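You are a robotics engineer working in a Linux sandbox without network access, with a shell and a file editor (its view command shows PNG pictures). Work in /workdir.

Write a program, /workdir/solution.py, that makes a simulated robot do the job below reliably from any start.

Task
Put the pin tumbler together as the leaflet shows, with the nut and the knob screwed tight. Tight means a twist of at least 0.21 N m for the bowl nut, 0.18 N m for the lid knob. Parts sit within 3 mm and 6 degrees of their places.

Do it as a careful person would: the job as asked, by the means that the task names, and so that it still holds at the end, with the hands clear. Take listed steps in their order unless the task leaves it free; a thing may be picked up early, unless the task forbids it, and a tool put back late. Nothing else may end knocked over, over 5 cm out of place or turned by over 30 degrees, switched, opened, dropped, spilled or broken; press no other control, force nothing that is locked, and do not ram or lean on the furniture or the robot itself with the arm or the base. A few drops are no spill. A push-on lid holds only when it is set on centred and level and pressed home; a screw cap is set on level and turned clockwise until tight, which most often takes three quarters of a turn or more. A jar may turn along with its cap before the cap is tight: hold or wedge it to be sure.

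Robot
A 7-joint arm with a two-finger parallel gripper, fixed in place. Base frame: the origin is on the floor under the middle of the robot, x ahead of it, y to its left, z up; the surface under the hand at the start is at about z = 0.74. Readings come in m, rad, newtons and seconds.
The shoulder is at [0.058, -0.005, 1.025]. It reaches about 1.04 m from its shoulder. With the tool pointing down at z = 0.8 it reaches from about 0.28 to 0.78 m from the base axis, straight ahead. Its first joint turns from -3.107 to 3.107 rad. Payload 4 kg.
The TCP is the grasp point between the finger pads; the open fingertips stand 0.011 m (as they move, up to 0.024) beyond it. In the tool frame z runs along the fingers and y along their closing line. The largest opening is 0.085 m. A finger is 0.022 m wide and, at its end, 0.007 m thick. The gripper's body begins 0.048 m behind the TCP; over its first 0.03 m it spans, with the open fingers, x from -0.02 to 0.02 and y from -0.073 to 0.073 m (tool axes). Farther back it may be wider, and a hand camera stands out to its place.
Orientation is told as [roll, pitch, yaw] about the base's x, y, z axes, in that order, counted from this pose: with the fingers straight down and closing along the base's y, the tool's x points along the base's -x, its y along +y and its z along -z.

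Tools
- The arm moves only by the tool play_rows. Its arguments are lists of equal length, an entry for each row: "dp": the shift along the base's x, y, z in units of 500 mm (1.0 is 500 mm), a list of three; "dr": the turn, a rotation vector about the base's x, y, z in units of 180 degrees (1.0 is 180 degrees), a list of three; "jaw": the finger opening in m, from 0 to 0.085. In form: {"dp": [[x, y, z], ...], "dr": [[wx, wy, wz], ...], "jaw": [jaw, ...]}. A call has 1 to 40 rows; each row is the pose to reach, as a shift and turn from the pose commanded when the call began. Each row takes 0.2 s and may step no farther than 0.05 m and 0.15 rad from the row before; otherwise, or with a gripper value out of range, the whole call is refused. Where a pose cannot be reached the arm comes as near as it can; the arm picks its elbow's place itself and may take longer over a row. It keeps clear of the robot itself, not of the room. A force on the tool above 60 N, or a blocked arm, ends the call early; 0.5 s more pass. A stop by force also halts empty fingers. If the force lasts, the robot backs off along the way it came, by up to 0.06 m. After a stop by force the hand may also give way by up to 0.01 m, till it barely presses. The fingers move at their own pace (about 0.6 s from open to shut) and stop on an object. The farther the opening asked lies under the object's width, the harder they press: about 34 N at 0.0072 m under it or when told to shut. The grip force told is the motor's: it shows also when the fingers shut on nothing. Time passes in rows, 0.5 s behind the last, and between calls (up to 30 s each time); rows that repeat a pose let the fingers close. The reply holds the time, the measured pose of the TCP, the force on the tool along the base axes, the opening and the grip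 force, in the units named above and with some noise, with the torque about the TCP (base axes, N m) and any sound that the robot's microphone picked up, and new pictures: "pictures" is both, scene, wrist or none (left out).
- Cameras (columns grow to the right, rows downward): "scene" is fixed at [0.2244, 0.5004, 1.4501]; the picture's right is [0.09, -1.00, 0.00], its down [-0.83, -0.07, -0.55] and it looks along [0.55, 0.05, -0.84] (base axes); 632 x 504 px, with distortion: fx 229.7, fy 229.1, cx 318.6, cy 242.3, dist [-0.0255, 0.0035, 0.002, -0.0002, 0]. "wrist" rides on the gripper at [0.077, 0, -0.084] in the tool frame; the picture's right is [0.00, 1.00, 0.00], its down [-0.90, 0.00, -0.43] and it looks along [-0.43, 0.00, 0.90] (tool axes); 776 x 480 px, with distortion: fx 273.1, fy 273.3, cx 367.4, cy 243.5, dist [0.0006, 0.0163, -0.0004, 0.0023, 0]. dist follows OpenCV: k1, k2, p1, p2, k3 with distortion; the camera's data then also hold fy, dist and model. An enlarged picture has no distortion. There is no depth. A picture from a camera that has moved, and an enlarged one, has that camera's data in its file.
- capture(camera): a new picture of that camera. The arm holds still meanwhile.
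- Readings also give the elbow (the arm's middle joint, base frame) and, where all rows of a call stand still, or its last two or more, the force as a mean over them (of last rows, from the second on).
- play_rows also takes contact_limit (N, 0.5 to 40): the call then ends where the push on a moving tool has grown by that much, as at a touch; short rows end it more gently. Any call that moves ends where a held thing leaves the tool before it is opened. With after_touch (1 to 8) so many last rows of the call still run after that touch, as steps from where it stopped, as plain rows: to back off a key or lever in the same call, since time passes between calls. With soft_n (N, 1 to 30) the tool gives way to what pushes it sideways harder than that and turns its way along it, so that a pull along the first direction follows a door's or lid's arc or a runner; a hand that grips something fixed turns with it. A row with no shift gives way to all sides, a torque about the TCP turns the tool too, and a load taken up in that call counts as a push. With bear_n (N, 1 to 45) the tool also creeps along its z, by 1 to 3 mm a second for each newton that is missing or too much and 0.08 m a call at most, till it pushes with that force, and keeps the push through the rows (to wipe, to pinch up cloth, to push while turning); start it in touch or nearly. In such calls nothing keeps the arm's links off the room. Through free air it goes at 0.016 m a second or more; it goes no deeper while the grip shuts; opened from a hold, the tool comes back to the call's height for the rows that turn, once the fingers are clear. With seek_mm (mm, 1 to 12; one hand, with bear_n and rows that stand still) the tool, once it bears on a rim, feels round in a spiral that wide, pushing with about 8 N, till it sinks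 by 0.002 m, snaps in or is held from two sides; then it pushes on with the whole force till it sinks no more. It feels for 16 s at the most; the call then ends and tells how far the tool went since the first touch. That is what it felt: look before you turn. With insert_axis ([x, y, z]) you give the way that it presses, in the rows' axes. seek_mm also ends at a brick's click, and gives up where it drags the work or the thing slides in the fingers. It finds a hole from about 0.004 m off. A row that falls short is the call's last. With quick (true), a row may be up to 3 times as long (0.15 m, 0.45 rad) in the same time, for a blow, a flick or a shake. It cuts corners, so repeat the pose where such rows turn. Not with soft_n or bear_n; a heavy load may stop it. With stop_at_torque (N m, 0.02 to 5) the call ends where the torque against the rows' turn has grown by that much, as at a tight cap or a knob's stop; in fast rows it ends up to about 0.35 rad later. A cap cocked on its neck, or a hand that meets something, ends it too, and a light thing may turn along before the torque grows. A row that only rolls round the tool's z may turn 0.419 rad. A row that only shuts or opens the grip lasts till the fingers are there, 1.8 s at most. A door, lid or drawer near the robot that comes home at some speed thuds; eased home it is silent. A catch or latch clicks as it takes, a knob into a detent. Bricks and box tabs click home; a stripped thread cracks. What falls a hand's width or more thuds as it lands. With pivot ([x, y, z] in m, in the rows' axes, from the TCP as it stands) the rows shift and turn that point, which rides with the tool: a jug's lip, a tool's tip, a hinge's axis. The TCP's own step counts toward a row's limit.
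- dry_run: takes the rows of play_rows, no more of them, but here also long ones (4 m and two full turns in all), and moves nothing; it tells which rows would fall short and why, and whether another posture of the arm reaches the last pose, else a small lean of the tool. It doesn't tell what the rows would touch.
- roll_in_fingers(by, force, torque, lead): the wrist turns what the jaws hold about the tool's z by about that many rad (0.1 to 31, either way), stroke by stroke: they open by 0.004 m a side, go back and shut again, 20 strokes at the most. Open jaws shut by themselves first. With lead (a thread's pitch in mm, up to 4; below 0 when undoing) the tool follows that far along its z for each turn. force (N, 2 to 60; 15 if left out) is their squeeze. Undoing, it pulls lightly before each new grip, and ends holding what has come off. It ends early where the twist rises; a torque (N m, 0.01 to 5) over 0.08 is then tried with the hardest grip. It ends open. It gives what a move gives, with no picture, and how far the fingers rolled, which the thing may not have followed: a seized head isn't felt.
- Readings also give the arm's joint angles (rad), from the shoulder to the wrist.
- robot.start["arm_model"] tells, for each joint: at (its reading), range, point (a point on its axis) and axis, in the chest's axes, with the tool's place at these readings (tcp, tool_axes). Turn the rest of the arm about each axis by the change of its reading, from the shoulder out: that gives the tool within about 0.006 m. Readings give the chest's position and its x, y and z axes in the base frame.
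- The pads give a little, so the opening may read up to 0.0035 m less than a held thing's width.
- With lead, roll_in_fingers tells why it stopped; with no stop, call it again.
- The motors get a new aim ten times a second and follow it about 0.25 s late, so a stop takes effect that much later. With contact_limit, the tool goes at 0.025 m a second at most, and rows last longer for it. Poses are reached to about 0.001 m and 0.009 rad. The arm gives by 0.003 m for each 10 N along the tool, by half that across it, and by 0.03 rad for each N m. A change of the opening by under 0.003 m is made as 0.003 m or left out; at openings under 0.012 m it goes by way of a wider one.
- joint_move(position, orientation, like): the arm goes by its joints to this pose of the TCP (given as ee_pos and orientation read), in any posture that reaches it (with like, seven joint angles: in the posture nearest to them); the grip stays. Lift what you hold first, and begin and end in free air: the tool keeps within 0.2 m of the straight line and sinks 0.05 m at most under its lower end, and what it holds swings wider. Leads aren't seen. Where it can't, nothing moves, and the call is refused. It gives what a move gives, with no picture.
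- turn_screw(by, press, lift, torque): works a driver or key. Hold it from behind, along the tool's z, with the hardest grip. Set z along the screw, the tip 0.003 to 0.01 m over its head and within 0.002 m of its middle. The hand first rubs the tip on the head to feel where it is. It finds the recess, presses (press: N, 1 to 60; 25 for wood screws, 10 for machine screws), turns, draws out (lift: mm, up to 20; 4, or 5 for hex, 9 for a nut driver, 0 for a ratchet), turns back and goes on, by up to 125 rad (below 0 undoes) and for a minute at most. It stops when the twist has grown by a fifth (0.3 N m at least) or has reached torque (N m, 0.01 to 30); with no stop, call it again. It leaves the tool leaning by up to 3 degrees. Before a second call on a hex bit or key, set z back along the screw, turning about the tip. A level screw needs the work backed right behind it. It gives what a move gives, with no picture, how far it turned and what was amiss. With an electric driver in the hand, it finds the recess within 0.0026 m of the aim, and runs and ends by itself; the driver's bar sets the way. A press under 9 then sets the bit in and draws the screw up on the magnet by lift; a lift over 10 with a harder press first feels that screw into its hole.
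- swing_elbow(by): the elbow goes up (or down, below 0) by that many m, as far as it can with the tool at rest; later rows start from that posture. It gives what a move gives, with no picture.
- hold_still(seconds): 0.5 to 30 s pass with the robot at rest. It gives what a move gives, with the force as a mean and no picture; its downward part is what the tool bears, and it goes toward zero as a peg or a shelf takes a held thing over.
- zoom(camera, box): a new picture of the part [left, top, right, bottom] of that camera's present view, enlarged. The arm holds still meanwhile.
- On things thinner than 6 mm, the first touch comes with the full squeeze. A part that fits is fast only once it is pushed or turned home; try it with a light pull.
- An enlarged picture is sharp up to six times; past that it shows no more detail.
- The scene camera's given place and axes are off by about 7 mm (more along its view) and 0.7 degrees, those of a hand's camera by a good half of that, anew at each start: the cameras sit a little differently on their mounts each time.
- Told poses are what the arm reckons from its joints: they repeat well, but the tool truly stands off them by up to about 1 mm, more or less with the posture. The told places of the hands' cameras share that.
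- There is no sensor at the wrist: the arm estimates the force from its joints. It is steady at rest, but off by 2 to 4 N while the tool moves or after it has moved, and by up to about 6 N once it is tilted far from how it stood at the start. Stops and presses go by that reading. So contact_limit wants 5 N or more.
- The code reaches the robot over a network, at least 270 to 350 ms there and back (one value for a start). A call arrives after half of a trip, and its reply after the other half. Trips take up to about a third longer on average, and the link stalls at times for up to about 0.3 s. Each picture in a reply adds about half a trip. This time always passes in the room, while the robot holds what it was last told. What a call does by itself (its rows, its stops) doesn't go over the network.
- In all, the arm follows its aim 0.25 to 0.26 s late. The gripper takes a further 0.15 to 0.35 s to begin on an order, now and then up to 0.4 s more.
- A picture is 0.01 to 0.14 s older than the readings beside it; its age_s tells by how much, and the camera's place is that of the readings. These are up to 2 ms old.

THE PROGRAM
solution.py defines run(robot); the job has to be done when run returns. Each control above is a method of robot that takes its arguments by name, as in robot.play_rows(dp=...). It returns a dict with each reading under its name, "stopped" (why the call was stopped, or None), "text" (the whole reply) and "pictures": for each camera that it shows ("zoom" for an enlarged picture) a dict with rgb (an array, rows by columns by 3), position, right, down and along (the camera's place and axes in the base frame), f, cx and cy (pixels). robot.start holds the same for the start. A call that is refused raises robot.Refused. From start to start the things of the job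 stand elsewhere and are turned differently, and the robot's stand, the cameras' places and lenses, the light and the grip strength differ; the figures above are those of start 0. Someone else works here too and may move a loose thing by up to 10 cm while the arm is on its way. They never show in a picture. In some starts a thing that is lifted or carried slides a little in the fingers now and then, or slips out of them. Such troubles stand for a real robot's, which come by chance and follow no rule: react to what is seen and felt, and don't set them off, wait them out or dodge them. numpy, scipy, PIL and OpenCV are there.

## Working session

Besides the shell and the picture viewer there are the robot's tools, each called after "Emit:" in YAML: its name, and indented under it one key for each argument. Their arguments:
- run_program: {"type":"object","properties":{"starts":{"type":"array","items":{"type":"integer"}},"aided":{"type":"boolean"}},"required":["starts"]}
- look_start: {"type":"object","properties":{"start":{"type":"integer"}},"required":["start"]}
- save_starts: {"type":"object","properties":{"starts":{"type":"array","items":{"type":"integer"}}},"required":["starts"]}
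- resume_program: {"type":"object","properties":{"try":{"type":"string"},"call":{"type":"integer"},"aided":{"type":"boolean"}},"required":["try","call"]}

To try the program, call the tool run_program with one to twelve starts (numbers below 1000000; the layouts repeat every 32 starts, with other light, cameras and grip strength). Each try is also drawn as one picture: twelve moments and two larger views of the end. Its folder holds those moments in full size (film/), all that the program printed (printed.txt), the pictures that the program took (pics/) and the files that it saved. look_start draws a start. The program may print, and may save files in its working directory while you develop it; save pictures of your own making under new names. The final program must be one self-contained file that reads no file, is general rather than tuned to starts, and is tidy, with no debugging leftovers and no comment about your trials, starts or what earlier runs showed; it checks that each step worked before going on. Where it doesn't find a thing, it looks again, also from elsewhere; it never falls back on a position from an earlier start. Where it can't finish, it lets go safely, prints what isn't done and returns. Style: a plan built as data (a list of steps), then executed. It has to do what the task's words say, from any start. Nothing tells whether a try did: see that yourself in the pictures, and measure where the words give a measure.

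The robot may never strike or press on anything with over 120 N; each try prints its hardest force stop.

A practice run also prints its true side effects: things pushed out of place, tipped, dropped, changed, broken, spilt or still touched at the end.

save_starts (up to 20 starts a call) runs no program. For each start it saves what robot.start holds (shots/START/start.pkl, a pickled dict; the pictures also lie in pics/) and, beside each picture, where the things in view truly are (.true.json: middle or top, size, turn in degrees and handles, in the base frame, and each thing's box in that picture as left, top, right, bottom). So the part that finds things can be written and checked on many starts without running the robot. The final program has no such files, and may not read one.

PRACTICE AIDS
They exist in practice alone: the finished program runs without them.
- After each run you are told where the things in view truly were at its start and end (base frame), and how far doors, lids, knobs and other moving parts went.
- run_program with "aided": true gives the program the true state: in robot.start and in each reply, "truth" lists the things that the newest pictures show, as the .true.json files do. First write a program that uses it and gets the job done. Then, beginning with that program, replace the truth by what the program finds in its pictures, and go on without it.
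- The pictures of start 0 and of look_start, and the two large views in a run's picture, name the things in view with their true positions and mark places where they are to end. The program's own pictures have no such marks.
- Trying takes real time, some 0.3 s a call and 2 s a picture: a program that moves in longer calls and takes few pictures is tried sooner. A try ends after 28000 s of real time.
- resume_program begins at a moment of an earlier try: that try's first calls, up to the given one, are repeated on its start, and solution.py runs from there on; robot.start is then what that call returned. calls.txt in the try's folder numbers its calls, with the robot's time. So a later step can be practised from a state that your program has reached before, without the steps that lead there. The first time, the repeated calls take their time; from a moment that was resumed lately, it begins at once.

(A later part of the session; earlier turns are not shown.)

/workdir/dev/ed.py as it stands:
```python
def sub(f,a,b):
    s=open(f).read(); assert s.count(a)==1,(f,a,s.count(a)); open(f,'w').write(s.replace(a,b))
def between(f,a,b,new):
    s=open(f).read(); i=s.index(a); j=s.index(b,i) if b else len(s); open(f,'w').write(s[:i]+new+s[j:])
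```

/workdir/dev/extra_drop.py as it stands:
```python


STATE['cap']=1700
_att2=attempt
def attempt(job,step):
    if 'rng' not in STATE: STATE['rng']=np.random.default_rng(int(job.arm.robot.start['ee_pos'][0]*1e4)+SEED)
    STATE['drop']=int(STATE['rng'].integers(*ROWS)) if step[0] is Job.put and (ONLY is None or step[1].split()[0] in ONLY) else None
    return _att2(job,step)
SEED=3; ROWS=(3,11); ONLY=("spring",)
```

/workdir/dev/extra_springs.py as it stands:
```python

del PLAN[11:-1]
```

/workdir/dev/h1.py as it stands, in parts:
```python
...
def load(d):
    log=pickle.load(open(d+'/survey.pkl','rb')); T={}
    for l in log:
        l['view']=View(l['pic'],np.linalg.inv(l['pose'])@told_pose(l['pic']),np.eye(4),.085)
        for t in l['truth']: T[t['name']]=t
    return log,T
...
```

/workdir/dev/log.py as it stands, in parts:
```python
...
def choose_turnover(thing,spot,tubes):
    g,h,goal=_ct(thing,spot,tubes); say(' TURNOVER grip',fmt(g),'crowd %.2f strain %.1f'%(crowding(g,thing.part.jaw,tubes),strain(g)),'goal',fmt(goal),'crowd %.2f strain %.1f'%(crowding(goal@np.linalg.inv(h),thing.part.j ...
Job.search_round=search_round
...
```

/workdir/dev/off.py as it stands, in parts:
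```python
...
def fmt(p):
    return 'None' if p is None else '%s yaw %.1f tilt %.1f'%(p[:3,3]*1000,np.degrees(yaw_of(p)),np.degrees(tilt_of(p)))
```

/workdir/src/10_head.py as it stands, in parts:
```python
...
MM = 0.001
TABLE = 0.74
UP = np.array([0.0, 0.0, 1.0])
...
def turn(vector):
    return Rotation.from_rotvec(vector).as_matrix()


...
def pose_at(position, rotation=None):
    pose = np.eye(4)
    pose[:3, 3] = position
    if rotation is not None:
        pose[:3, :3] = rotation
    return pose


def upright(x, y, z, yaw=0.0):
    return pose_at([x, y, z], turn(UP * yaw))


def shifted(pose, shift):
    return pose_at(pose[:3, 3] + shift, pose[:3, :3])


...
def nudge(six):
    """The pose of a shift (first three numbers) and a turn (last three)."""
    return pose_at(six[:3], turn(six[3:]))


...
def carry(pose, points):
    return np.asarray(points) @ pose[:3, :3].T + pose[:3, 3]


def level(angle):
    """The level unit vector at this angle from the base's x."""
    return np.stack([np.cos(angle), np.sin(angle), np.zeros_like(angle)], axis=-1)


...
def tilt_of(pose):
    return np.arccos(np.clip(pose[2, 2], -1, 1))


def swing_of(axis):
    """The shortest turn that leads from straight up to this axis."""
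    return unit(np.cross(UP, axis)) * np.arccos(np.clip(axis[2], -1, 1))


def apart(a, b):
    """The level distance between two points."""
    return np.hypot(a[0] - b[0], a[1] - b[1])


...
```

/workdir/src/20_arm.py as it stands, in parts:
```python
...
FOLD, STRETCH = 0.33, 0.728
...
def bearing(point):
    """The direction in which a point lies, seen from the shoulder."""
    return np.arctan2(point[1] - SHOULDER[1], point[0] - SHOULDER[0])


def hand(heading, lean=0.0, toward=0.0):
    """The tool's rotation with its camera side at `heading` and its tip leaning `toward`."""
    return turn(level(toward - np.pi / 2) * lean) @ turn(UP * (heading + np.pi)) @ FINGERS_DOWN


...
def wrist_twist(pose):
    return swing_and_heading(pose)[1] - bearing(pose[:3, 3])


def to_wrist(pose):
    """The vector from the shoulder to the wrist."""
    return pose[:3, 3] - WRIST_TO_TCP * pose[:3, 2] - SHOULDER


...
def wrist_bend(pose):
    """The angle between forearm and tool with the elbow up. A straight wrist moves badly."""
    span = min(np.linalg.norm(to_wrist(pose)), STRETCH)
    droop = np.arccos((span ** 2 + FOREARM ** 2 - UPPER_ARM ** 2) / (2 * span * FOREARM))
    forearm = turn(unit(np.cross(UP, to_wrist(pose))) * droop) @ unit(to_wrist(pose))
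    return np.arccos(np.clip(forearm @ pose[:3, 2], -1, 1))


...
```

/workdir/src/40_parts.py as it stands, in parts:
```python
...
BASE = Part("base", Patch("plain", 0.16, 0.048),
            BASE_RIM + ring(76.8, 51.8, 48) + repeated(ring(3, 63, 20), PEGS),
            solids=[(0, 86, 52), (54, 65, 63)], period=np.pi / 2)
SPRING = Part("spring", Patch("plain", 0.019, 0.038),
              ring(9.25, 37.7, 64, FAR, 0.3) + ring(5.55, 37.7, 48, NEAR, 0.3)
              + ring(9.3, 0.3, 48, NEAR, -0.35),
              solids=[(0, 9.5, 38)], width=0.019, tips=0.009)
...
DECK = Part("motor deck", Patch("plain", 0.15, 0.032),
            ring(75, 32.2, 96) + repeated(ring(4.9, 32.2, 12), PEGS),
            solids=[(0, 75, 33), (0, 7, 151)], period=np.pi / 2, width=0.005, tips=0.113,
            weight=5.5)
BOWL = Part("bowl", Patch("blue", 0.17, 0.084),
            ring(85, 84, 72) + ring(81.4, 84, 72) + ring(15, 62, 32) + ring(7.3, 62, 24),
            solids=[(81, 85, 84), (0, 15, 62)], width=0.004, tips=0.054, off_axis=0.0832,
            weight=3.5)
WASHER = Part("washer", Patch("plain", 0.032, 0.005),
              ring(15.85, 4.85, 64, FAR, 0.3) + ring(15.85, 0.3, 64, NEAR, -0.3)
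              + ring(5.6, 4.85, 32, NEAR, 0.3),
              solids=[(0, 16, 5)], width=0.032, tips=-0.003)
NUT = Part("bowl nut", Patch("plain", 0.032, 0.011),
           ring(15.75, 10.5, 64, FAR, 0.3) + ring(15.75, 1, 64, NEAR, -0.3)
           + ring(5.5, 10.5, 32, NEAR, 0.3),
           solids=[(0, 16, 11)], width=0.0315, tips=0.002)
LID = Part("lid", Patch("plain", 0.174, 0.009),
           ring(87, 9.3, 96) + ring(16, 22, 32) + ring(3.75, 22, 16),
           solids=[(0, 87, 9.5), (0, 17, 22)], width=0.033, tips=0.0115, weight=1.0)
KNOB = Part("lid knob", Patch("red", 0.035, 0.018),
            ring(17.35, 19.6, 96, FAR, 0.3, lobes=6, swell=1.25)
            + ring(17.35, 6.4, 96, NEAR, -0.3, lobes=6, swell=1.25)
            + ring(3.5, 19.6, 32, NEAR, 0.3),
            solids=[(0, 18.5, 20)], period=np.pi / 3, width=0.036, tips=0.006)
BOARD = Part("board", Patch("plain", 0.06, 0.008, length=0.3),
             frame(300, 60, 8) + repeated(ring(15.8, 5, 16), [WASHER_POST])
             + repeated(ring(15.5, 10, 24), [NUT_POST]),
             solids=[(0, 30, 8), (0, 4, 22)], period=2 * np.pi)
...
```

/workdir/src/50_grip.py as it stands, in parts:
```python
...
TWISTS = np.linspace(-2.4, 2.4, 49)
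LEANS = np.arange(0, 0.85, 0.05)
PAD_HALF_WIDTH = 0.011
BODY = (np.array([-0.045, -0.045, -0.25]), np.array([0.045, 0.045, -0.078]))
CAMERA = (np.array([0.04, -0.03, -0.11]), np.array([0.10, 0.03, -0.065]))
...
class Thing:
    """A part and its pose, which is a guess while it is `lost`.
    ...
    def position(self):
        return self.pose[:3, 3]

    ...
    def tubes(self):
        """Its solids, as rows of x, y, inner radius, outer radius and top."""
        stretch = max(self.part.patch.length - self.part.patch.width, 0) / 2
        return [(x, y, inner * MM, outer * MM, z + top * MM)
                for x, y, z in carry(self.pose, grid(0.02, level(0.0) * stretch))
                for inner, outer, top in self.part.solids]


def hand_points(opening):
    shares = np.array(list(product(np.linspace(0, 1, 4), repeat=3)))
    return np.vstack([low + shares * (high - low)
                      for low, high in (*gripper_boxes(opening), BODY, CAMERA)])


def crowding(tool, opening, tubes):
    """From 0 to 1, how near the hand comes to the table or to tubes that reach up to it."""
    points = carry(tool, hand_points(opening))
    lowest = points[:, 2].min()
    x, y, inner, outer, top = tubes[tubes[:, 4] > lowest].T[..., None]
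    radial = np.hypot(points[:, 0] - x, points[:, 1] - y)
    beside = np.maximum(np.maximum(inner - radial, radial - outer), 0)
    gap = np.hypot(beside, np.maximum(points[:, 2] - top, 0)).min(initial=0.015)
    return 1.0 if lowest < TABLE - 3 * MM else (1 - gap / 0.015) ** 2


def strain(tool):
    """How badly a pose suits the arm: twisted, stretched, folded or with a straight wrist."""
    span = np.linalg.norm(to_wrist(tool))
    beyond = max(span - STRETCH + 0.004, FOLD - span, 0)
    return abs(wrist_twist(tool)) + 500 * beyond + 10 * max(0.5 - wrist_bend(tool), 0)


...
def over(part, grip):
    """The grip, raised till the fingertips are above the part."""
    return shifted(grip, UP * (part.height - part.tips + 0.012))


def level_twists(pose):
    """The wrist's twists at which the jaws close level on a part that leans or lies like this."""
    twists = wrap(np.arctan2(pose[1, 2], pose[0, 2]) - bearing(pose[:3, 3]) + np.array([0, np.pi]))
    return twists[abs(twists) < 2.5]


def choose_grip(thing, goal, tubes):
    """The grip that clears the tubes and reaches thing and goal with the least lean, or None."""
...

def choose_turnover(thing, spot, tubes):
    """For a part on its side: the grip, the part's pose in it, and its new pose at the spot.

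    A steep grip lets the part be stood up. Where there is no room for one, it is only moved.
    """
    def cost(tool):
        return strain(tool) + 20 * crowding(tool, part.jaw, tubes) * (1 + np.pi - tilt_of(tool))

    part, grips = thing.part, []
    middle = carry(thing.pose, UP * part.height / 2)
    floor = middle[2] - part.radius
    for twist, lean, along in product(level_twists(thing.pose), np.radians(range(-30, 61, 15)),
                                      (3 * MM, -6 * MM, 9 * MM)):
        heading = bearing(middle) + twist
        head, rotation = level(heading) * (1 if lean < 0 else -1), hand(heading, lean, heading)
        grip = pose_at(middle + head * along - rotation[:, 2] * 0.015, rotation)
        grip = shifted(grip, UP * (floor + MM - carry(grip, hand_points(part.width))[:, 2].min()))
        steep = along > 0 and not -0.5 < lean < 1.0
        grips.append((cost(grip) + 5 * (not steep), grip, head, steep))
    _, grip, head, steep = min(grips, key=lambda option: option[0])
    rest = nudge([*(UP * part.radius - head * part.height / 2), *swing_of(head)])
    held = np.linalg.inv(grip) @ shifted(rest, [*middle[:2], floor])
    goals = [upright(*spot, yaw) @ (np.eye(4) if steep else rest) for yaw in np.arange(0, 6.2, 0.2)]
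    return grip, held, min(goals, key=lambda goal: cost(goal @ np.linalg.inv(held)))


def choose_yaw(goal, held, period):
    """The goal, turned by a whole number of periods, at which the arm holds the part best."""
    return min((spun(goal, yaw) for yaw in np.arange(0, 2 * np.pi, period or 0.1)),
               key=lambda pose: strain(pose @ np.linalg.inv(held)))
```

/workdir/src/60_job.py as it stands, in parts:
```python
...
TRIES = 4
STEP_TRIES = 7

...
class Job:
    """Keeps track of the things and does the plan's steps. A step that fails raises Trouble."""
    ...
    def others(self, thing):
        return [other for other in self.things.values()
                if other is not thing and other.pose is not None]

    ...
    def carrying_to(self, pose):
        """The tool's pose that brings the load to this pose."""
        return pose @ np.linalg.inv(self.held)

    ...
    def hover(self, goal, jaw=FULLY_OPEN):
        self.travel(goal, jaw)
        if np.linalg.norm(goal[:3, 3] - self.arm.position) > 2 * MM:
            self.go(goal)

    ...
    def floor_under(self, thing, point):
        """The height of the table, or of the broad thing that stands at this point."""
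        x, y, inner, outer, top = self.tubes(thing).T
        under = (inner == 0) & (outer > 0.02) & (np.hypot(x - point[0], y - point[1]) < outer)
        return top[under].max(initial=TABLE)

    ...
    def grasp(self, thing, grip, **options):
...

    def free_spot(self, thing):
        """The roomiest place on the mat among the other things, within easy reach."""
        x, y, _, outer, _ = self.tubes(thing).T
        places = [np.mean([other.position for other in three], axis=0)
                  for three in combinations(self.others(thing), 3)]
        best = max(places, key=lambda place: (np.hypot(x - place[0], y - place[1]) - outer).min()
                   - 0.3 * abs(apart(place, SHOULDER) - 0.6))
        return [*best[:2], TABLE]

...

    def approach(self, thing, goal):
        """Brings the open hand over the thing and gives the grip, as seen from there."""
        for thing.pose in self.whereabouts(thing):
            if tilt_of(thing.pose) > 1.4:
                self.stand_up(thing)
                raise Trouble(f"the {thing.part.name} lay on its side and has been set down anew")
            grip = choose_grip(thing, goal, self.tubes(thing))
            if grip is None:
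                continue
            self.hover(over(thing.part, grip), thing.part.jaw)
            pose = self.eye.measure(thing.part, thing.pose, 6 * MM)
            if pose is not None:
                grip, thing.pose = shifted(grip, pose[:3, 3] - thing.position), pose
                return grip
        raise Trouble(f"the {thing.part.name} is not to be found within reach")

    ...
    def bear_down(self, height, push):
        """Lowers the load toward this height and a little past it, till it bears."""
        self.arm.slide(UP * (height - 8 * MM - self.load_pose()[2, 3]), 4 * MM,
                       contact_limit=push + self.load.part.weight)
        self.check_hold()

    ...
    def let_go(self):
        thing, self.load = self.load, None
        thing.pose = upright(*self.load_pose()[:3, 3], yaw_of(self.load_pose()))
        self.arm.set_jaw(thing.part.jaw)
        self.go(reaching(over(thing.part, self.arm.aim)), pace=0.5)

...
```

```bash
cd /workdir; cp src/50_grip.py /tmp/old_grip.py; python3 - <<'E'
exec(open('dev/ed.py').read())
between('src/50_grip.py','def crowding(','def strain(','''def crowding(tool, opening, tubes):
    """How near the hand comes to tubes that reach up to it: 0 is clear, 1 a touch, more a clash."""
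    points = carry(tool, hand_points(opening))
    lowest = points[:, 2].min()
    x, y, inner, outer, top = tubes[tubes[:, 4] > lowest].T[..., None]
    radial = np.hypot(points[:, 0] - x, points[:, 1] - y)
    beyond = np.array([np.maximum(inner - radial, radial - outer), points[:, 2] - top])
    gaps = np.hypot(*np.maximum(beyond, 0)) + np.minimum(beyond.max(axis=0), 0)
    return (1 - gaps.min(initial=0.015) / 0.015) ** 2 + 9 * (lowest < TABLE - 3 * MM)


''')
between('src/50_grip.py','def choose_turnover(','def choose_yaw(','''def side_grips(part, pose, leans, skews=(0.0,)):
    """Grips on a part that lies on its side, each with the pose that the part then has."""
    middle = carry(pose, UP * part.height / 2)
    for twist, lean, skew, roll in product(level_twists(pose), leans, skews, skews):
        heading = bearing(middle) + twist + skew
        head = level(heading) * (1 if lean < 0 else -1)
        rotation = turn(head * roll / 2) @ hand(heading, lean, heading)
        grip = pose_at(middle + head * 3 * MM - rotation[:, 2] * 0.015, rotation)
        lowest = carry(grip, hand_points(part.width))[:, 2].min()
        yield (shifted(grip, UP * (middle[2] - part.radius + MM - lowest)),
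               nudge([*(middle - head * part.height / 2), *swing_of(head)]))


def choose_turnover(thing, places, tubes):
    """For a part on its side: the grip, the part's pose in it, and its new pose on the table.

    A steep grip lets the part be stood up. Where there is no room for one, the part is only
    laid down where there will be.
    """
    def cost(tool):
        return strain(tool) + 20 * crowding(tool, part.jaw, tubes)

    def best_grip(*choices):
        return min(side_grips(part, *choices), key=lambda option: cost(option[0]))

    part = thing.part
    grip, pose = best_grip(thing.pose, STEEP)
    goals = [upright(*place[:2], TABLE, yaw) for place in places for yaw in np.arange(0, 6.2, 0.3)]
    if cost(grip) < 6:
        held = np.linalg.inv(grip) @ pose
        return grip, held, min(goals, key=lambda goal: cost(goal @ np.linalg.inv(held)))
    grip, pose = best_grip(thing.pose, (-0.25, 0.0, 0.3, 0.6), (-0.35, 0.0, 0.35))
    held = np.linalg.inv(grip) @ pose
    lying = pose_at(UP * part.radius - pose[:3, 2] * part.height / 2, pose[:3, :3])
    return grip, held, min(
        (goal @ lying for goal in goals),
        key=lambda goal: cost(goal @ np.linalg.inv(held)) + 3 * cost(best_grip(goal, STEEP)[0]))


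''')
sub('src/50_grip.py','PAD_HALF_WIDTH = 0.011\n','STEEP = np.radians([-30, 60])\nPAD_HALF_WIDTH = 0.011\n')
between('src/60_job.py','    def free_spot(','    def approach(','''    def free_places(self, thing):
        """The roomiest places on the mat between the other things."""
        x, y, _, outer, _ = self.tubes(thing).T
        places = np.array([np.mean([other.position for other in three], axis=0)
                           for three in combinations(self.others(thing), 3)])
        room = (np.hypot(places[:, :1] - x, places[:, 1:2] - y) - outer).min(axis=1)
        for _ in range(10):
            place = places[room.argmax()]
            yield place
            room[apart(places.T, place) < 0.04] = 0
            if room.max() < 0.03:
                break

    def stand_up(self, thing):
        """Takes a part that lies on its side and sets it down where there is room."""
        grip, held, goal = choose_turnover(thing, self.free_places(thing), self.tubes(thing))
        self.hover(over(thing.part, grip), thing.part.jaw)
        self.grasp(thing, grip, leeway=9 * MM)
        self.held = held
        self.hover(self.carrying_to(shifted(goal, UP * 0.015)))
        self.bear_down(goal[2, 3] - 5 * MM, push=6)
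        self.let_go()

''')
sub('src/60_job.py','STEP_TRIES = 7','STEP_TRIES = 10')
E
cat > dev/s5.py <<'E'
exec(open('dev/off.py').read())
P={'tumbler base':BASE,'spring board':BOARD,'motor deck':DECK,'tumbler bowl':BOWL,'tumbler lid':LID,'lid knob':KNOB,'coil spring':SPRING,'thick washer':WASHER,'bowl nut':NUT}
def job_for(s):
    T={}
    for f in glob.glob(f'shots/{s}/**/*.true.json',recursive=True):
        L=json.load(open(f)); L=L if isinstance(L,list) else L['things']
        for t in L:
            if t['name'] in P: T[(t['name'],*t['centre'])]=t
    T=list(T.values()); names=[t['name'] for t in T]
    if 'spring board' not in names:
        n=[t for t in T if t['name']=='bowl nut'][0]; c=np.array(n['centre'])-level(np.radians(n['yaw']))*.105
        T.append(dict(name='spring board',centre=c,foot_top_z=[.74],yaw=n['yaw']))
    if 'tumbler base' not in names:
        B={1:[.474,.446],4:[.544,.375],8:[.58,.41],10:[.509,.34]}
        if s not in B: return None
        T.append(dict(name='tumbler base',centre=B[s],foot_top_z=[.74],yaw=0))
    j=Job.__new__(Job); j.things={i:Thing(P[t['name']],pose=upright(*t['centre'][:2],t['foot_top_z'][0],np.radians(t['yaw']))) for i,t in enumerate(T)}
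    return j
def desc(g,tubes): return 'lean %.0f tw %.1f crowd %.2f strain %.1f'%(np.degrees(np.pi-tilt_of(g)),wrist_twist(g),crowding(g,.035,tubes),strain(g))
if __name__=='__main__':
  for s,c,dr in ((0,[.473,.297],11),(4,[.56,.15],79),(6,[.545,.269],70),(10,[.599,.191],93),(13,[.554,.21],105),(13,[.642,.246],115),(7,[.684,.359],4),(7,[.611,.237],4),(1,[.545,.302],125),(2,[.469,.243],69),(4,[.6,.084],112),(3,[.45,.28],0),(5,[.5,.28],0),(8,[.55,.28],0),(9,[.55,.25],0),(12,[.55,.28],100),(14,[.55,.25],30),(15,[.55,.25],60),(11,[.55,.25],60)):
    j=job_for(s)
    if j is None: continue
    th=Thing(SPRING); z=j.floor_under(th,c); tubes=j.tubes(th)
    th.pose=upright(*c,z,np.radians(dr))@nudge([-.019,0,.0095,0,np.pi/2,0])
    for k in range(3):
        t=time.time(); places=list(j.free_places(th)); g,h,goal=choose_turnover(th,places,tubes); r=goal@np.linalg.inv(h)
        print(s,len(places),'grip',desc(g,tubes),'| goal',fmt(goal),desc(r,tubes),'gap %.0f'%((np.hypot(tubes[:,0]-goal[0,3],tubes[:,1]-goal[1,3])-tubes[:,3]).min()*1000),'%.1f s'%(time.time()-t))
        th.pose=goal
        if tilt_of(goal)<1: break
E
python3 dev/s5.py
```

```text
0 7 grip lean 20 tw -0.1 crowd 0.67 strain 1.9 | goal [429.3  297.58 749.5 ] yaw -33.4 tilt 90.0 lean 20 tw -0.8 crowd 0.00 strain 0.8 gap 50 1.2 s
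0 7 grip lean 60 tw -0.8 crowd 0.00 strain 0.8 | goal [574.   237.33 740.  ] yaw -16.2 tilt 0.0 lean 30 tw -0.7 crowd 0.00 strain 0.7 gap 43 0.2 s
4 9 grip lean 36 tw -2.3 crowd 0.06 strain 2.3 | goal [587.7  202.31 749.5 ] yaw 137.5 tilt 90.0 lean 36 tw 0.0 crowd 0.00 strain 0.8 gap 44 1.2 s
4 9 grip lean 30 tw -0.0 crowd 0.00 strain 0.0 | goal [490.33 185.   740.  ] yaw -50.6 tilt 0.0 lean 60 tw -1.0 crowd 0.00 strain 1.0 gap 41 0.2 s
6 10 grip lean 30 tw -2.4 crowd 0.14 strain 2.8 | goal [766.   179.33 740.  ] yaw 120.3 tilt 0.0 lean 60 tw -0.0 crowd 0.01 strain 0.0 gap 57 0.2 s
10 7 grip lean 10 tw 1.0 crowd 1.14 strain 1.0 | goal [718.64  61.35 749.5 ] yaw -153.7 tilt 90.0 lean 10 tw -1.5 crowd 0.00 strain 1.5 gap 58 0.9 s
10 7 grip lean 30 tw -1.5 crowd 0.00 strain 1.5 | goal [430.67 207.   740.  ] yaw 51.6 tilt 0.0 lean 60 tw -1.0 crowd 0.00 strain 1.0 gap 36 0.1 s
13 10 grip lean 0 tw 1.1 crowd 1.61 strain 1.1 | goal [480.93 309.94 749.5 ] yaw -16.2 tilt 90.0 lean 0 tw 0.6 crowd 0.00 strain 0.6 gap 55 1.2 s
13 10 grip lean 60 tw 0.6 crowd 0.00 strain 0.6 | goal [592. 268. 740.] yaw -102.2 tilt 0.0 lean 30 tw -1.0 crowd 0.00 strain 1.0 gap 56 0.2 s
13 10 grip lean 36 tw -1.2 crowd 0.42 strain 1.2 | goal [478.91 310.52 749.5 ] yaw 120.3 tilt 90.0 lean 36 tw 0.7 crowd 0.00 strain 0.7 gap 56 1.3 s
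13 10 grip lean 60 tw 0.7 crowd 0.00 strain 0.7 | goal [592. 268. 740.] yaw -102.2 tilt 0.0 lean 30 tw -0.9 crowd 0.00 strain 0.9 gap 56 0.2 s
7 10 grip lean 17 tw -0.4 crowd 0.20 strain 26.3 | goal [458.15 214.91 749.5 ] yaw -16.2 tilt 90.0 lean 17 tw -0.7 crowd 0.00 strain 0.7 gap 88 1.3 s
7 10 grip lean 60 tw -0.7 crowd 0.00 strain 0.7 | goal [476.67 210.67 740.  ] yaw 0.0 tilt 0.0 lean 30 tw -0.7 crowd 0.00 strain 0.7 gap 79 0.2 s
7 10 grip lean 17 tw -0.7 crowd 2.86 strain 0.7 | goal [458.47 216.12 749.5 ] yaw 0.0 tilt 90.0 lean 17 tw -0.7 crowd 0.00 strain 0.7 gap 87 1.3 s
7 10 grip lean 30 tw -0.8 crowd 0.00 strain 0.8 | goal [502.   179.67 740.  ] yaw 0.0 tilt 0.0 lean 60 tw -0.7 crowd 0.00 strain 0.7 gap 40 0.2 s
1 10 grip lean 30 tw -1.5 crowd 0.00 strain 1.5 | goal [576.33 299.67 740.  ] yaw 68.8 tilt 0.0 lean 60 tw -0.3 crowd 0.00 strain 0.3 gap 40 0.2 s
4 9 grip lean 0 tw -1.0 crowd 1.55 strain 1.0 | goal [587.19 203.68 749.5 ] yaw 68.8 tilt 90.0 lean 0 tw 0.0 crowd 0.00 strain 0.0 gap 45 1.3 s
4 9 grip lean 30 tw 0.0 crowd 0.00 strain 0.0 | goal [536.33 220.   740.  ] yaw -33.4 tilt 0.0 lean 60 tw -0.6 crowd 0.00 strain 0.6 gap 69 0.2 s
3 10 grip lean 36 tw 2.2 crowd 0.01 strain 2.2 | goal [301.07 530.   749.5 ] yaw -67.8 tilt 90.0 lean 36 tw 0.5 crowd 0.00 strain 1.8 gap 71 1.4 s
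3 10 grip lean 30 tw 0.4 crowd 0.00 strain 0.4 | goal [313.33 571.33 740.  ] yaw -16.2 tilt 0.0 lean 60 tw 0.1 crowd 0.00 strain 0.1 gap 91 0.2 s
5 7 grip lean 17 tw -0.2 crowd 1.33 strain 0.2 | goal [556.69 236.78 749.5 ] yaw -16.2 tilt 90.0 lean 17 tw -0.4 crowd 0.00 strain 0.4 gap 30 0.8 s
5 7 grip lean 30 tw -0.4 crowd 0.02 strain 0.4 | goal [395.67 333.33 740.  ] yaw 0.0 tilt 0.0 lean 60 tw -0.8 crowd 0.00 strain 0.8 gap 51 0.1 s
8 9 grip lean 10 tw -0.2 crowd 1.07 strain 0.2 | goal [435.39 335.32 749.5 ] yaw 68.8 tilt 90.0 lean 10 tw 0.8 crowd 0.00 strain 0.8 gap 74 1.1 s
8 9 grip lean 30 tw 0.8 crowd 0.00 strain 0.8 | goal [424.67 433.33 740.  ] yaw 0.0 tilt 0.0 lean 60 tw 0.7 crowd 0.00 strain 0.7 gap 69 0.2 s
9 10 grip lean 30 tw -0.5 crowd 0.00 strain 0.5 | goal [653.67 242.33 740.  ] yaw 0.0 tilt 0.0 lean 60 tw -0.4 crowd 0.00 strain 0.4 gap 88 0.2 s
12 10 grip lean 17 tw -2.2 crowd 0.46 strain 2.2 | goal [460.95 288.   749.5 ] yaw -170.9 tilt 90.0 lean 17 tw 0.9 crowd 0.00 strain 0.9 gap 52 1.4 s
12 10 grip lean 30 tw 0.9 crowd 0.00 strain 0.9 | goal [470.67 488.   740.  ] yaw -16.2 tilt 0.0 lean 60 tw 0.5 crowd 0.00 strain 0.5 gap 48 0.2 s
15 7 grip lean 60 tw 0.6 crowd 0.00 strain 0.6 | goal [482. 204. 740.] yaw -33.4 tilt 0.0 lean 30 tw 0.0 crowd 0.00 strain 0.0 gap 32 0.1 s
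11 10 grip lean 17 tw 1.0 crowd 2.85 strain 1.0 | goal [356.67 432.94 749.5 ] yaw 154.7 tilt 90.0 lean 17 tw -3.1 crowd 0.00 strain 3.1 gap 23 1.3 s
11 10 grip lean 30 tw 0.0 crowd 0.00 strain 0.0 | goal [460.33 145.33 740.  ] yaw -85.0 tilt 0.0 lean 60 tw -0.9 crowd 0.00 strain 0.9 gap 40 0.2 s
```

```bash
cd /workdir; python3 - <<'E'
exec(open('dev/ed.py').read())
sub('src/50_grip.py','''    span = np.linalg.norm(to_wrist(tool))
    beyond = max(span - STRETCH + 0.004, FOLD - span, 0)
    return abs(wrist_twist(tool)) + 500 * beyond + 10 * max(0.5 - wrist_bend(tool), 0)
''','''    span, twist = np.linalg.norm(to_wrist(tool)), abs(wrist_twist(tool))
    beyond = max(span - STRETCH + 0.004, FOLD - span, 0)
    return twist + 500 * beyond + 10 * max(0.5 - wrist_bend(tool), twist - TWISTS[-1], 0)
''')
E
cat > dev/s6.py <<'E'
__name__='x'
exec(open('dev/s5.py').read())
new=crowding
src=open('/tmp/old_grip.py').read(); i=src.index('def crowding('); exec(src[i:src.index('def strain(')]); old=crowding
for s in range(16):
    j=job_for(s)
    if j is None: print(s,'no base'); continue
    base=[t for t in j.things.values() if t.part is BASE][0]; out=[]
    for part,h in ((SPRING,.067),(DECK,.085),(BOWL,.215),(WASHER,.215),(NUT,.215),(LID,.215),(KNOB,.215)):
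        for k,th in sorted([(k,t) for k,t in j.things.items() if t.part is part],key=lambda kt:kt[1].position[0]):
            if part in (SPRING,WASHER,NUT): th.post=1
            goal=shifted(base.pose,UP*h+(level(bearing(base.position))*.05 if part is SPRING else 0)); tubes=j.tubes(th)
            crowding=old; a=choose_grip(th,goal,tubes); crowding=new; b=choose_grip(th,goal,tubes)
            out.append('%s %.2f%s'%(part.name[:6],new(b,part.jaw,tubes),'' if np.allclose(a,b) else ' DIFF(%.2f)'%new(a,part.jaw,tubes)))
            del j.things[k]
    print(s,' '.join(out))
E
python3 dev/s6.py
```

```text
0 spring 0.02 spring 0.02 spring 0.03 spring 0.02 motor  0.00 bowl 0.00 washer 0.00 bowl n 0.00 lid 0.00 lid kn 0.00
1 spring 0.02 spring 0.03 spring 0.02 spring 0.03 motor  0.00 bowl 0.00 washer 0.00 bowl n 0.00 lid 0.00 lid kn 0.00
2 no base
3 spring 0.02 spring 0.03 spring 0.03 spring 0.03 motor  0.00 bowl 0.00 washer 0.00 bowl n 0.00 lid 0.00 lid kn 0.00
4 spring 0.02 spring 0.03 spring 0.03 spring 0.02 motor  0.00 bowl 0.00 washer 0.00 bowl n 0.00 lid 0.00 lid kn 0.00
5 spring 0.08 spring 0.04 spring 0.03 spring 0.02 motor  0.00 bowl 0.00 washer 0.00 bowl n 0.00 lid 0.00 lid kn 0.00
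6 spring 0.03 spring 0.05 spring 0.05 spring 0.03 motor  0.00 bowl 0.00 washer 0.00 bowl n 0.00 lid 0.00 lid kn 0.00
7 spring 0.02 spring 0.04 spring 0.04 spring 0.02 motor  0.00 bowl 0.00 washer 0.00 bowl n 0.00 lid 0.00 lid kn 0.00
8 spring 0.03 spring 0.05 spring 0.05 spring 0.03 motor  0.00 bowl 0.00 washer 0.00 bowl n 0.00 lid 0.00 lid kn 0.00
9 spring 0.02 spring 0.02 spring 0.02 spring 0.03 motor  0.00 bowl 0.00 washer 0.00 bowl n 0.00 lid 0.00 lid kn 0.00
10 spring 0.02 spring 0.03 spring 0.02 spring 0.02 motor  0.00 bowl 0.00 washer 0.00 bowl n 0.00 lid 0.00 lid kn 0.00
11 spring 0.02 spring 0.03 spring 0.02 spring 0.03 motor  0.00 bowl 0.00 washer 0.00 bowl n 0.00 lid 0.00 lid kn 0.00
12 spring 0.02 spring 0.03 spring 0.02 spring 0.02 motor  0.00 bowl 0.00 washer 0.00 bowl n 0.00 lid 0.00 lid kn 0.00
13 spring 0.02 spring 0.03 spring 0.02 spring 0.02 motor  0.00 bowl 0.00 washer 0.00 bowl n 0.00 lid 0.00 lid kn 0.00
14 no base
15 spring 0.02 spring 0.03 spring 0.03 spring 0.03 motor  0.00 bowl 0.00 washer 0.00 bowl n 0.00 lid 0.00 lid kn 0.00
```

```bash
cd /workdir; sed -i 's/^SEED=.*/SEED=3; ROWS=(6,12); ONLY=("spring",)/' dev/extra_drop.py
python3 - <<'E'
exec(open('dev/ed.py').read())
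sub('dev/log.py',"""'crowd %.2f strain %.1f'%(crowding(g,thing.part.jaw,tubes),strain(g))""","""'tw %.1f crowd %.2f strain %.1f'%(wrist_twist(g),crowding(g,thing.part.jaw,tubes),strain(g))""")
E
cat src/*.py dev/log.py dev/extra_drop.py dev/extra_springs.py > solution.py; grep -E 'SEARCH|SIGHT|measure' runs/019_start4/log.txt | awk '$1>125 && $1<310' | cut -c1-170
```

```text
 135.2  measure #19 base q 1.00 [544.7 375.4 740. ] yaw -0 tilt 0.0 off [0.3 0.1 0. ] TRUE [544 375] foot 740 yaw -45 tilt 0
 135.2  SEARCH #21 spring at [587.6 239.4 749.5]
 141.6  SEARCH #23 spring at [633.1 139.3 749.5]
 157.6  SEARCH #25 spring at [542.2 339.6 749.5]
 170.2  SEARCH #27 spring at [487.5 194.  749.5]
 186.9  SIGHT spring q 0.33 [560.5 217.3 749.5] yaw 40 tilt 90.0 mid [575.1 229.4 749.5] TRUE [576 230] foot 738 yaw -51 tilt 90
 209.7    arm [569.1 224.7 782. ] lean 45 tw 0.0 F [1.3, -0.4, 2.2] Tz 0.21 op 0.0 q [ 1.1  0.7 -1.1 -1.2] miss [ 0.4 -0.6 -0. ] 0.2 stopped in row 4: the held thing left
 214.5  measure #28 base q 1.00 [544.4 375.3 740. ] yaw -0 tilt 0.0 off [-0.3 -0.1  0. ] TRUE [544 375] foot 740 yaw -45 tilt 0
 214.5  SEARCH #30 spring at [560.5 217.3 740. ]
 221.3  SIGHT spring q 0.18 [557.1 227.1 749.5] yaw 29 tilt 90.0 mid [573.8 236.2 749.5] TRUE [577 238] foot 738 yaw -65 tilt 90
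 256.1  measure #31 base q 1.00 [544.6 375.5 740. ] yaw -0 tilt 0.0 off [0.2 0.1 0. ] TRUE [544 375] foot 740 yaw -45 tilt 0
 256.1  SEARCH #33 spring at [588.1 239.4 750.2]
 262.7  SEARCH #35 spring at [633.5 139.2 750.2]
 278.4  SEARCH #37 spring at [542.7 339.6 750.2]
 290.7  SEARCH #39 spring at [487.9 194.  750.2]
 306.4  SIGHT spring q 0.26 [561.6 216.6 749.5] yaw 40 tilt 90.0 mid [576.3 228.7 749.5] TRUE [577 229] foot 738 yaw -52 tilt 90
```

Emit:
run_program:
  starts: [0,4,6,7,8,9,10,13]
  aided: true

```text
start 0: the program ran to its end; ended at 544 s after 269 calls; force stops 0; side effects: none; picture: runs/020_start0/film.png
truly, at the start (base frame, m): coil spring middle [0.471, 0.234, 0.767], turned -43.0 degrees; coil spring middle [0.5, 0.207, 0.767], turned -43.0 degrees; coil spring middle [0.529, 0.179, 0.767], turned -43.0 degrees; coil spring middle [0.559, 0.152, 0.767], turned -43.0 degrees; motor deck middle [0.26, 0.455, 0.815], turned -10.0 degrees; tumbler bowl middle [0.424, 0.661, 0.782], turned -6.0 degrees; thick washer middle [0.592, 0.122, 0.756], turned -43.0 degrees; tumbler lid middle [0.705, 0.235, 0.751], turned -47.0 degrees; bowl nut middle [0.64, 0.077, 0.753], turned -43.0 degrees; lid knob middle [0.757, 0.022, 0.75], turned 5.0 degrees; spring board middle [0.562, 0.149, 0.749], turned -43.0 degrees; tumbler base middle [0.544, 0.375, 0.771], turned -45.0 degrees
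truly, at the end (base frame, m): coil spring middle [0.604, 0.376, 0.809], turned 16.0 degrees; coil spring middle [0.545, 0.435, 0.809], turned -46.0 degrees; coil spring middle [0.544, 0.316, 0.809], turned -69.0 degrees; coil spring middle [0.418, 0.42, 0.749], turned -159.0 degrees; motor deck middle [0.26, 0.455, 0.815], turned -10.0 degrees; tumbler bowl middle [0.424, 0.661, 0.782], turned -6.0 degrees; thick washer middle [0.592, 0.122, 0.756], turned -43.0 degrees; tumbler lid middle [0.705, 0.235, 0.751], turned -47.0 degrees; bowl nut middle [0.639, 0.077, 0.753], turned -43.0 degrees; lid knob middle [0.757, 0.022, 0.75], turned 5.0 degrees; spring board middle [0.562, 0.149, 0.749], turned -43.0 degrees; tumbler base middle [0.544, 0.375, 0.771], turned -45.0 degrees
put spring 1: the spring has slipped out of the fingers
put spring 1: the spring lay on its side and has been set down anew
put spring 1: the spring lay on its side and has been set down anew
put spring 2: the spring has slipped out of the fingers
put spring 3: the spring has slipped out of the fingers
put spring 3: the spring lay on its side and has been set down anew
put spring 3: the spring lay on its side and has been set down anew
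put spring 4: the spring has slipped out of the fingers
put spring 4: the spring lay on its side and has been set down anew
The pin tumbler is put together.

start 4: the program ran to its end; ended at 486 s after 248 calls; force stops 0; side effects: none; picture: runs/020_start4/film.png
truly, at the start (base frame, m): coil spring middle [0.516, 0.124, 0.767], turned -38.0 degrees; coil spring middle [0.548, 0.099, 0.767], turned -38.0 degrees; coil spring middle [0.58, 0.075, 0.767], turned -38.0 degrees; coil spring middle [0.611, 0.05, 0.767], turned -38.0 degrees; motor deck middle [0.312, 0.406, 0.815], turned -132.0 degrees; tumbler bowl middle [0.374, 0.675, 0.782], turned 2.0 degrees; thick washer middle [0.647, 0.023, 0.756], turned -38.0 degrees; tumbler lid middle [0.717, 0.179, 0.751], turned -53.0 degrees; bowl nut middle [0.698, -0.017, 0.753], turned -38.0 degrees; lid knob middle [0.849, 0.084, 0.75], turned -178.0 degrees; spring board middle [0.615, 0.047, 0.749], turned -38.0 degrees
truly, at the end (base frame, m): coil spring middle [0.604, 0.376, 0.809], turned -74.0 degrees; coil spring middle [0.545, 0.435, 0.809], turned 90.0 degrees; coil spring middle [0.485, 0.375, 0.809], turned 4.0 degrees; coil spring middle [0.544, 0.316, 0.809], turned 9.0 degrees; motor deck middle [0.312, 0.406, 0.815], turned -132.0 degrees; tumbler bowl middle [0.374, 0.675, 0.782], turned 2.0 degrees; thick washer middle [0.647, 0.023, 0.756], turned -38.0 degrees; tumbler lid middle [0.717, 0.179, 0.751], turned -53.0 degrees; bowl nut middle [0.698, -0.017, 0.753], turned -38.0 degrees; lid knob middle [0.849, 0.084, 0.75], turned -178.0 degrees; spring board middle [0.615, 0.047, 0.749], turned -38.0 degrees; tumbler base middle [0.544, 0.375, 0.771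], turned -45.0 degrees
put spring 1: the spring has slipped out of the fingers
put spring 1: the spring lay on its side and has been set down anew
put spring 1: the spring lay on its side and has been set down anew
put spring 2: the spring has slipped out of the fingers
put spring 2: the spring lay on its side and has been set down anew
put spring 3: the spring has slipped out of the fingers
put spring 4: the spring has slipped out of the fingers
The pin tumbler is put together.

start 6: the program ran to its end; ended at 662 s after 354 calls; force stops 1, the hardest at 65 N; side effects: none; picture: runs/020_start6/film.png
truly, at the start (base frame, m): coil spring middle [0.527, 0.202, 0.767], turned -46.0 degrees; coil spring middle [0.555, 0.174, 0.767], turned -46.0 degrees; coil spring middle [0.583, 0.145, 0.767], turned -46.0 degrees; coil spring middle [0.611, 0.117, 0.767], turned -46.0 degrees; motor deck middle [0.26, 0.462, 0.815], turned -115.0 degrees; tumbler bowl middle [0.388, 0.626, 0.782], turned -42.0 degrees; thick washer middle [0.643, 0.084, 0.756], turned -46.0 degrees; tumbler lid middle [0.734, 0.32, 0.751], turned 138.0 degrees; bowl nut middle [0.688, 0.038, 0.753], turned -46.0 degrees; lid knob middle [0.876, 0.18, 0.75], turned 107.0 degrees; tumbler base middle [0.544, 0.446, 0.771], turned -45.0 degrees
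truly, at the end (base frame, m): coil spring middle [0.603, 0.446, 0.809], turned -32.0 degrees; coil spring middle [0.544, 0.386, 0.809], turned 89.0 degrees; coil spring middle [0.544, 0.505, 0.809], turned 34.0 degrees; coil spring middle [0.485, 0.446, 0.809], turned -176.0 degrees; motor deck middle [0.26, 0.462, 0.815], turned -115.0 degrees; tumbler bowl middle [0.388, 0.626, 0.782], turned -42.0 degrees; thick washer middle [0.648, 0.079, 0.756], turned -46.0 degrees; tumbler lid middle [0.734, 0.32, 0.751], turned 138.0 degrees; bowl nut middle [0.693, 0.032, 0.753], turned -46.0 degrees; lid knob middle [0.876, 0.18, 0.75], turned 107.0 degrees; spring board middle [0.62, 0.107, 0.749], turned -46.0 degrees
put spring 1: the spring has slipped out of the fingers
put spring 1: the spring lay on its side and has been set down anew
put spring 1: the spring lay on its side and has been set down anew
put spring 2: the spring has slipped out of the fingers
put spring 3: the spring has slipped out of the fingers
put spring 3: the spring does not go down to its place
put spring 3: the spring lay on its side and has been set down anew
put spring 4: the spring has slipped out of the fingers
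put spring 4: the spring lay on its side and has been set down anew
The pin tumbler is put together.

start 7: the program ran to its end; ended at 705 s after 314 calls; force stops 0; side effects: none; picture: runs/020_start7/film.png
truly, at the start (base frame, m): coil spring middle [0.545, 0.131, 0.767], turned -51.0 degrees; coil spring middle [0.57, 0.1, 0.767], turned -51.0 degrees; coil spring middle [0.595, 0.069, 0.767], turned -51.0 degrees; coil spring middle [0.621, 0.038, 0.767], turned -51.0 degrees; motor deck middle [0.315, 0.401, 0.815], turned -135.0 degrees; tumbler bowl middle [0.443, 0.555, 0.782], turned -45.0 degrees; thick washer middle [0.649, 0.003, 0.756], turned -51.0 degrees; tumbler lid middle [0.789, 0.188, 0.751], turned -162.0 degrees; bowl nut middle [0.69, -0.047, 0.753], turned -51.0 degrees; lid knob middle [0.917, 0.056, 0.75], turned 162.0 degrees; tumbler base middle [0.58, 0.339, 0.771], turned -45.0 degrees
truly, at the end (base frame, m): coil spring middle [0.64, 0.34, 0.809], turned -69.0 degrees; coil spring middle [0.58, 0.399, 0.809], turned 140.0 degrees; coil spring middle [0.521, 0.34, 0.809], turned -165.0 degrees; coil spring middle [0.58, 0.28, 0.809], turned -53.0 degrees; motor deck middle [0.315, 0.401, 0.815], turned -135.0 degrees; tumbler bowl middle [0.443, 0.555, 0.782], turned -45.0 degrees; thick washer middle [0.648, 0.002, 0.756], turned -50.0 degrees; tumbler lid middle [0.789, 0.188, 0.751], turned -162.0 degrees; bowl nut middle [0.69, -0.047, 0.753], turned -50.0 degrees; lid knob middle [0.917, 0.056, 0.75], turned 162.0 degrees; spring board middle [0.622, 0.033, 0.749], turned -50.0 degrees; tumbler base middle [0.58, 0.339, 0.771], turned -45.0 degrees
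put spring 1: the spring has slipped out of the fingers
put spring 1: the spring lay on its side and has been set down anew
put spring 1: the spring lay on its side and has been set down anew
put spring 1: the spring lay on its side and has been set down anew
put spring 2: the spring has slipped out of the fingers
put spring 2: the spring lay on its side and has been set down anew
put spring 2: the spring lay on its side and has been set down anew
put spring 3: the spring has slipped out of the fingers
put spring 3: the spring lay on its side and has been set down anew
put spring 3: the spring lay on its side and has been set down anew
put spring 4: the spring has slipped out of the fingers
The pin tumbler is put together.

start 8: the program ran to its end; ended at 368 s after 198 calls; force stops 0; side effects: none; picture: runs/020_start8/film.png
truly, at the start (base frame, m): coil spring middle [0.496, 0.258, 0.767], turned -41.0 degrees; coil spring middle [0.525, 0.231, 0.767], turned -41.0 degrees; coil spring middle [0.555, 0.205, 0.767], turned -41.0 degrees; coil spring middle [0.585, 0.178, 0.767], turned -41.0 degrees; motor deck middle [0.283, 0.46, 0.815], turned -134.0 degrees; tumbler bowl middle [0.436, 0.635, 0.782], turned 39.0 degrees; thick washer middle [0.619, 0.149, 0.756], turned -41.0 degrees; tumbler lid middle [0.777, 0.292, 0.751], turned -57.0 degrees; bowl nut middle [0.668, 0.105, 0.753], turned -41.0 degrees; lid knob middle [0.871, 0.102, 0.75], turned -152.0 degrees
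truly, at the end (base frame, m): coil spring middle [0.639, 0.411, 0.809], turned -89.0 degrees; coil spring middle [0.58, 0.47, 0.809], turned -16.0 degrees; coil spring middle [0.521, 0.411, 0.809], turned -31.0 degrees; coil spring middle [0.58, 0.351, 0.809], turned -36.0 degrees; motor deck middle [0.283, 0.46, 0.815], turned -134.0 degrees; tumbler bowl middle [0.436, 0.635, 0.782], turned 39.0 degrees; thick washer middle [0.619, 0.149, 0.756], turned -41.0 degrees; tumbler lid middle [0.777, 0.292, 0.751], turned -57.0 degrees; bowl nut middle [0.668, 0.105, 0.753], turned -41.0 degrees; lid knob middle [0.871, 0.102, 0.75], turned -152.0 degrees; spring board middle [0.589, 0.175, 0.749], turned -41.0 degrees; tumbler base middle [0.58, 0.41, 0.771], turned -45.0 degrees
put spring 1: the spring has slipped out of the fingers
put spring 1: the spring lay on its side and has been set down anew
put spring 1: the spring lay on its side and has been set down anew
put spring 2: the spring has slipped out of the fingers
put spring 3: the spring has slipped out of the fingers
put spring 4: the spring has slipped out of the fingers
The pin tumbler is put together.

start 9: the program ran to its end; ended at 357 s after 189 calls; force stops 0; side effects: none; picture: runs/020_start9/film.png
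truly, at the start (base frame, m): coil spring middle [0.533, 0.175, 0.767], turned -43.0 degrees; coil spring middle [0.562, 0.148, 0.767], turned -43.0 degrees; coil spring middle [0.591, 0.121, 0.767], turned -43.0 degrees; coil spring middle [0.62, 0.093, 0.767], turned -43.0 degrees; motor deck middle [0.334, 0.429, 0.815], turned 131.0 degrees; tumbler bowl middle [0.39, 0.67, 0.782], turned -119.0 degrees; thick washer middle [0.653, 0.063, 0.756], turned -43.0 degrees; tumbler lid middle [0.824, 0.282, 0.751], turned -101.0 degrees; bowl nut middle [0.7, 0.018, 0.753], turned -43.0 degrees; lid knob middle [0.803, 0.016, 0.75], turned -159.0 degrees; tumbler base middle [0.58, 0.41, 0.771], turned -45.0 degrees; spring board middle [0.624, 0.09, 0.749], turned -43.0 degrees
truly, at the end (base frame, m): coil spring middle [0.639, 0.411, 0.809], turned -10.0 degrees; coil spring middle [0.58, 0.47, 0.809], turned -13.0 degrees; coil spring middle [0.52, 0.411, 0.809], turned -40.0 degrees; coil spring middle [0.58, 0.351, 0.809], turned 13.0 degrees; motor deck middle [0.334, 0.429, 0.815], turned 131.0 degrees; tumbler bowl middle [0.39, 0.67, 0.782], turned -119.0 degrees; thick washer middle [0.653, 0.063, 0.756], turned -43.0 degrees; tumbler lid middle [0.824, 0.282, 0.751], turned -101.0 degrees; bowl nut middle [0.7, 0.018, 0.753], turned -43.0 degrees; lid knob middle [0.803, 0.016, 0.75], turned -159.0 degrees; spring board middle [0.624, 0.09, 0.749], turned -43.0 degrees; tumbler base middle [0.58, 0.41, 0.771], turned -45.0 degrees
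put spring 1: the spring has slipped out of the fingers
put spring 1: the spring lay on its side and has been set down anew
put spring 2: the spring has slipped out of the fingers
put spring 3: the spring has slipped out of the fingers
put spring 4: the spring has slipped out of the fingers
put spring 4: the spring has slipped out of the fingers
The pin tumbler is put together.

start 10: the program ran to its end; ended at 475 s after 266 calls; force stops 0; side effects: none; picture: runs/020_start10/film.png
truly, at the start (base frame, m): coil spring middle [0.476, 0.166, 0.767], turned -43.0 degrees; coil spring middle [0.505, 0.139, 0.767], turned -43.0 degrees; coil spring middle [0.535, 0.112, 0.767], turned -43.0 degrees; coil spring middle [0.564, 0.085, 0.767], turned -43.0 degrees; motor deck middle [0.219, 0.401, 0.815], turned -11.0 degrees; tumbler bowl middle [0.327, 0.59, 0.782], turned -47.0 degrees; thick washer middle [0.597, 0.054, 0.756], turned -43.0 degrees; tumbler lid middle [0.693, 0.205, 0.751], turned -53.0 degrees; bowl nut middle [0.645, 0.01, 0.753], turned -43.0 degrees; lid knob middle [0.807, 0.025, 0.75], turned 37.0 degrees; spring board middle [0.568, 0.081, 0.749], turned -43.0 degrees
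truly, at the end (base frame, m): coil spring middle [0.569, 0.34, 0.809], turned -67.0 degrees; coil spring middle [0.508, 0.399, 0.809], turned 17.0 degrees; coil spring middle [0.45, 0.34, 0.809], turned 14.0 degrees; coil spring middle [0.509, 0.28, 0.809], turned 19.0 degrees; motor deck middle [0.219, 0.401, 0.815], turned -11.0 degrees; tumbler bowl middle [0.327, 0.59, 0.782], turned -47.0 degrees; thick washer middle [0.596, 0.055, 0.756], turned -43.0 degrees; tumbler lid middle [0.693, 0.205, 0.751], turned -53.0 degrees; bowl nut middle [0.644, 0.011, 0.753], turned -43.0 degrees; lid knob middle [0.807, 0.025, 0.75], turned 37.0 degrees; spring board middle [0.567, 0.082, 0.749], turned -43.0 degrees; tumbler base middle [0.509, 0.34, 0.771], turned -45.0 degrees
put spring 1: the spring has slipped out of the fingers
put spring 2: the spring has slipped out of the fingers
put spring 3: the spring has slipped out of the fingers
put spring 3: the spring does not go down to its place
put spring 4: the spring has slipped out of the fingers
put spring 4: the spring lay on its side and has been set down anew
The pin tumbler is put together.

start 13: the program ran to its end; ended at 679 s after 332 calls; force stops 0; side effects: none; picture: runs/020_start13/film.png
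truly, at the start (base frame, m): coil spring middle [0.534, 0.204, 0.767], turned -44.0 degrees; coil spring middle [0.563, 0.176, 0.767], turned -44.0 degrees; coil spring middle [0.592, 0.149, 0.767], turned -44.0 degrees; coil spring middle [0.621, 0.121, 0.767], turned -44.0 degrees; motor deck middle [0.327, 0.496, 0.815], turned 179.0 degrees; tumbler bowl middle [0.524, 0.796, 0.782], turned 64.0 degrees; thick washer middle [0.653, 0.09, 0.756], turned -44.0 degrees; tumbler lid middle [0.749, 0.263, 0.751], turned -11.0 degrees; bowl nut middle [0.7, 0.045, 0.753], turned -44.0 degrees; lid knob middle [0.824, 0.082, 0.75], turned -52.0 degrees; spring board middle [0.624, 0.118, 0.749], turned -44.0 degrees; tumbler base middle [0.58, 0.41, 0.771], turned -45.0 degrees
truly, at the end (base frame, m): coil spring middle [0.64, 0.411, 0.809], turned -175.0 degrees; coil spring middle [0.58, 0.47, 0.809], turned -13.0 degrees; coil spring middle [0.521, 0.411, 0.809], turned -27.0 degrees; coil spring middle [0.58, 0.351, 0.809], turned 115.0 degrees; motor deck middle [0.327, 0.496, 0.815], turned 179.0 degrees; tumbler bowl middle [0.524, 0.796, 0.782], turned 64.0 degrees; thick washer middle [0.653, 0.09, 0.756], turned -44.0 degrees; tumbler lid middle [0.749, 0.263, 0.751], turned -11.0 degrees; bowl nut middle [0.7, 0.045, 0.753], turned -44.0 degrees; lid knob middle [0.824, 0.082, 0.75], turned -52.0 degrees; spring board middle [0.624, 0.117, 0.749], turned -44.0 degrees; tumbler base middle [0.58, 0.41, 0.771], turned -45.0 degrees
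put spring 1: the spring has slipped out of the fingers
put spring 1: the spring lay on its side and has been set down anew
put spring 1: the fingers have missed the spring
put spring 1: the spring lay on its side and has been set down anew
put spring 1: the spring lay on its side and has been set down anew
put spring 2: the spring has slipped out of the fingers
put spring 2: the spring lay on its side and has been set down anew
put spring 2: the spring lay on its side and has been set down anew
put spring 3: the spring has slipped out of the fingers
put spring 4: the spring has slipped out of the fingers
put spring 4: the spring lay on its side and has been set down anew
put spring 4: the spring does not keep its place in the fingers
The pin tumbler is put together.
```

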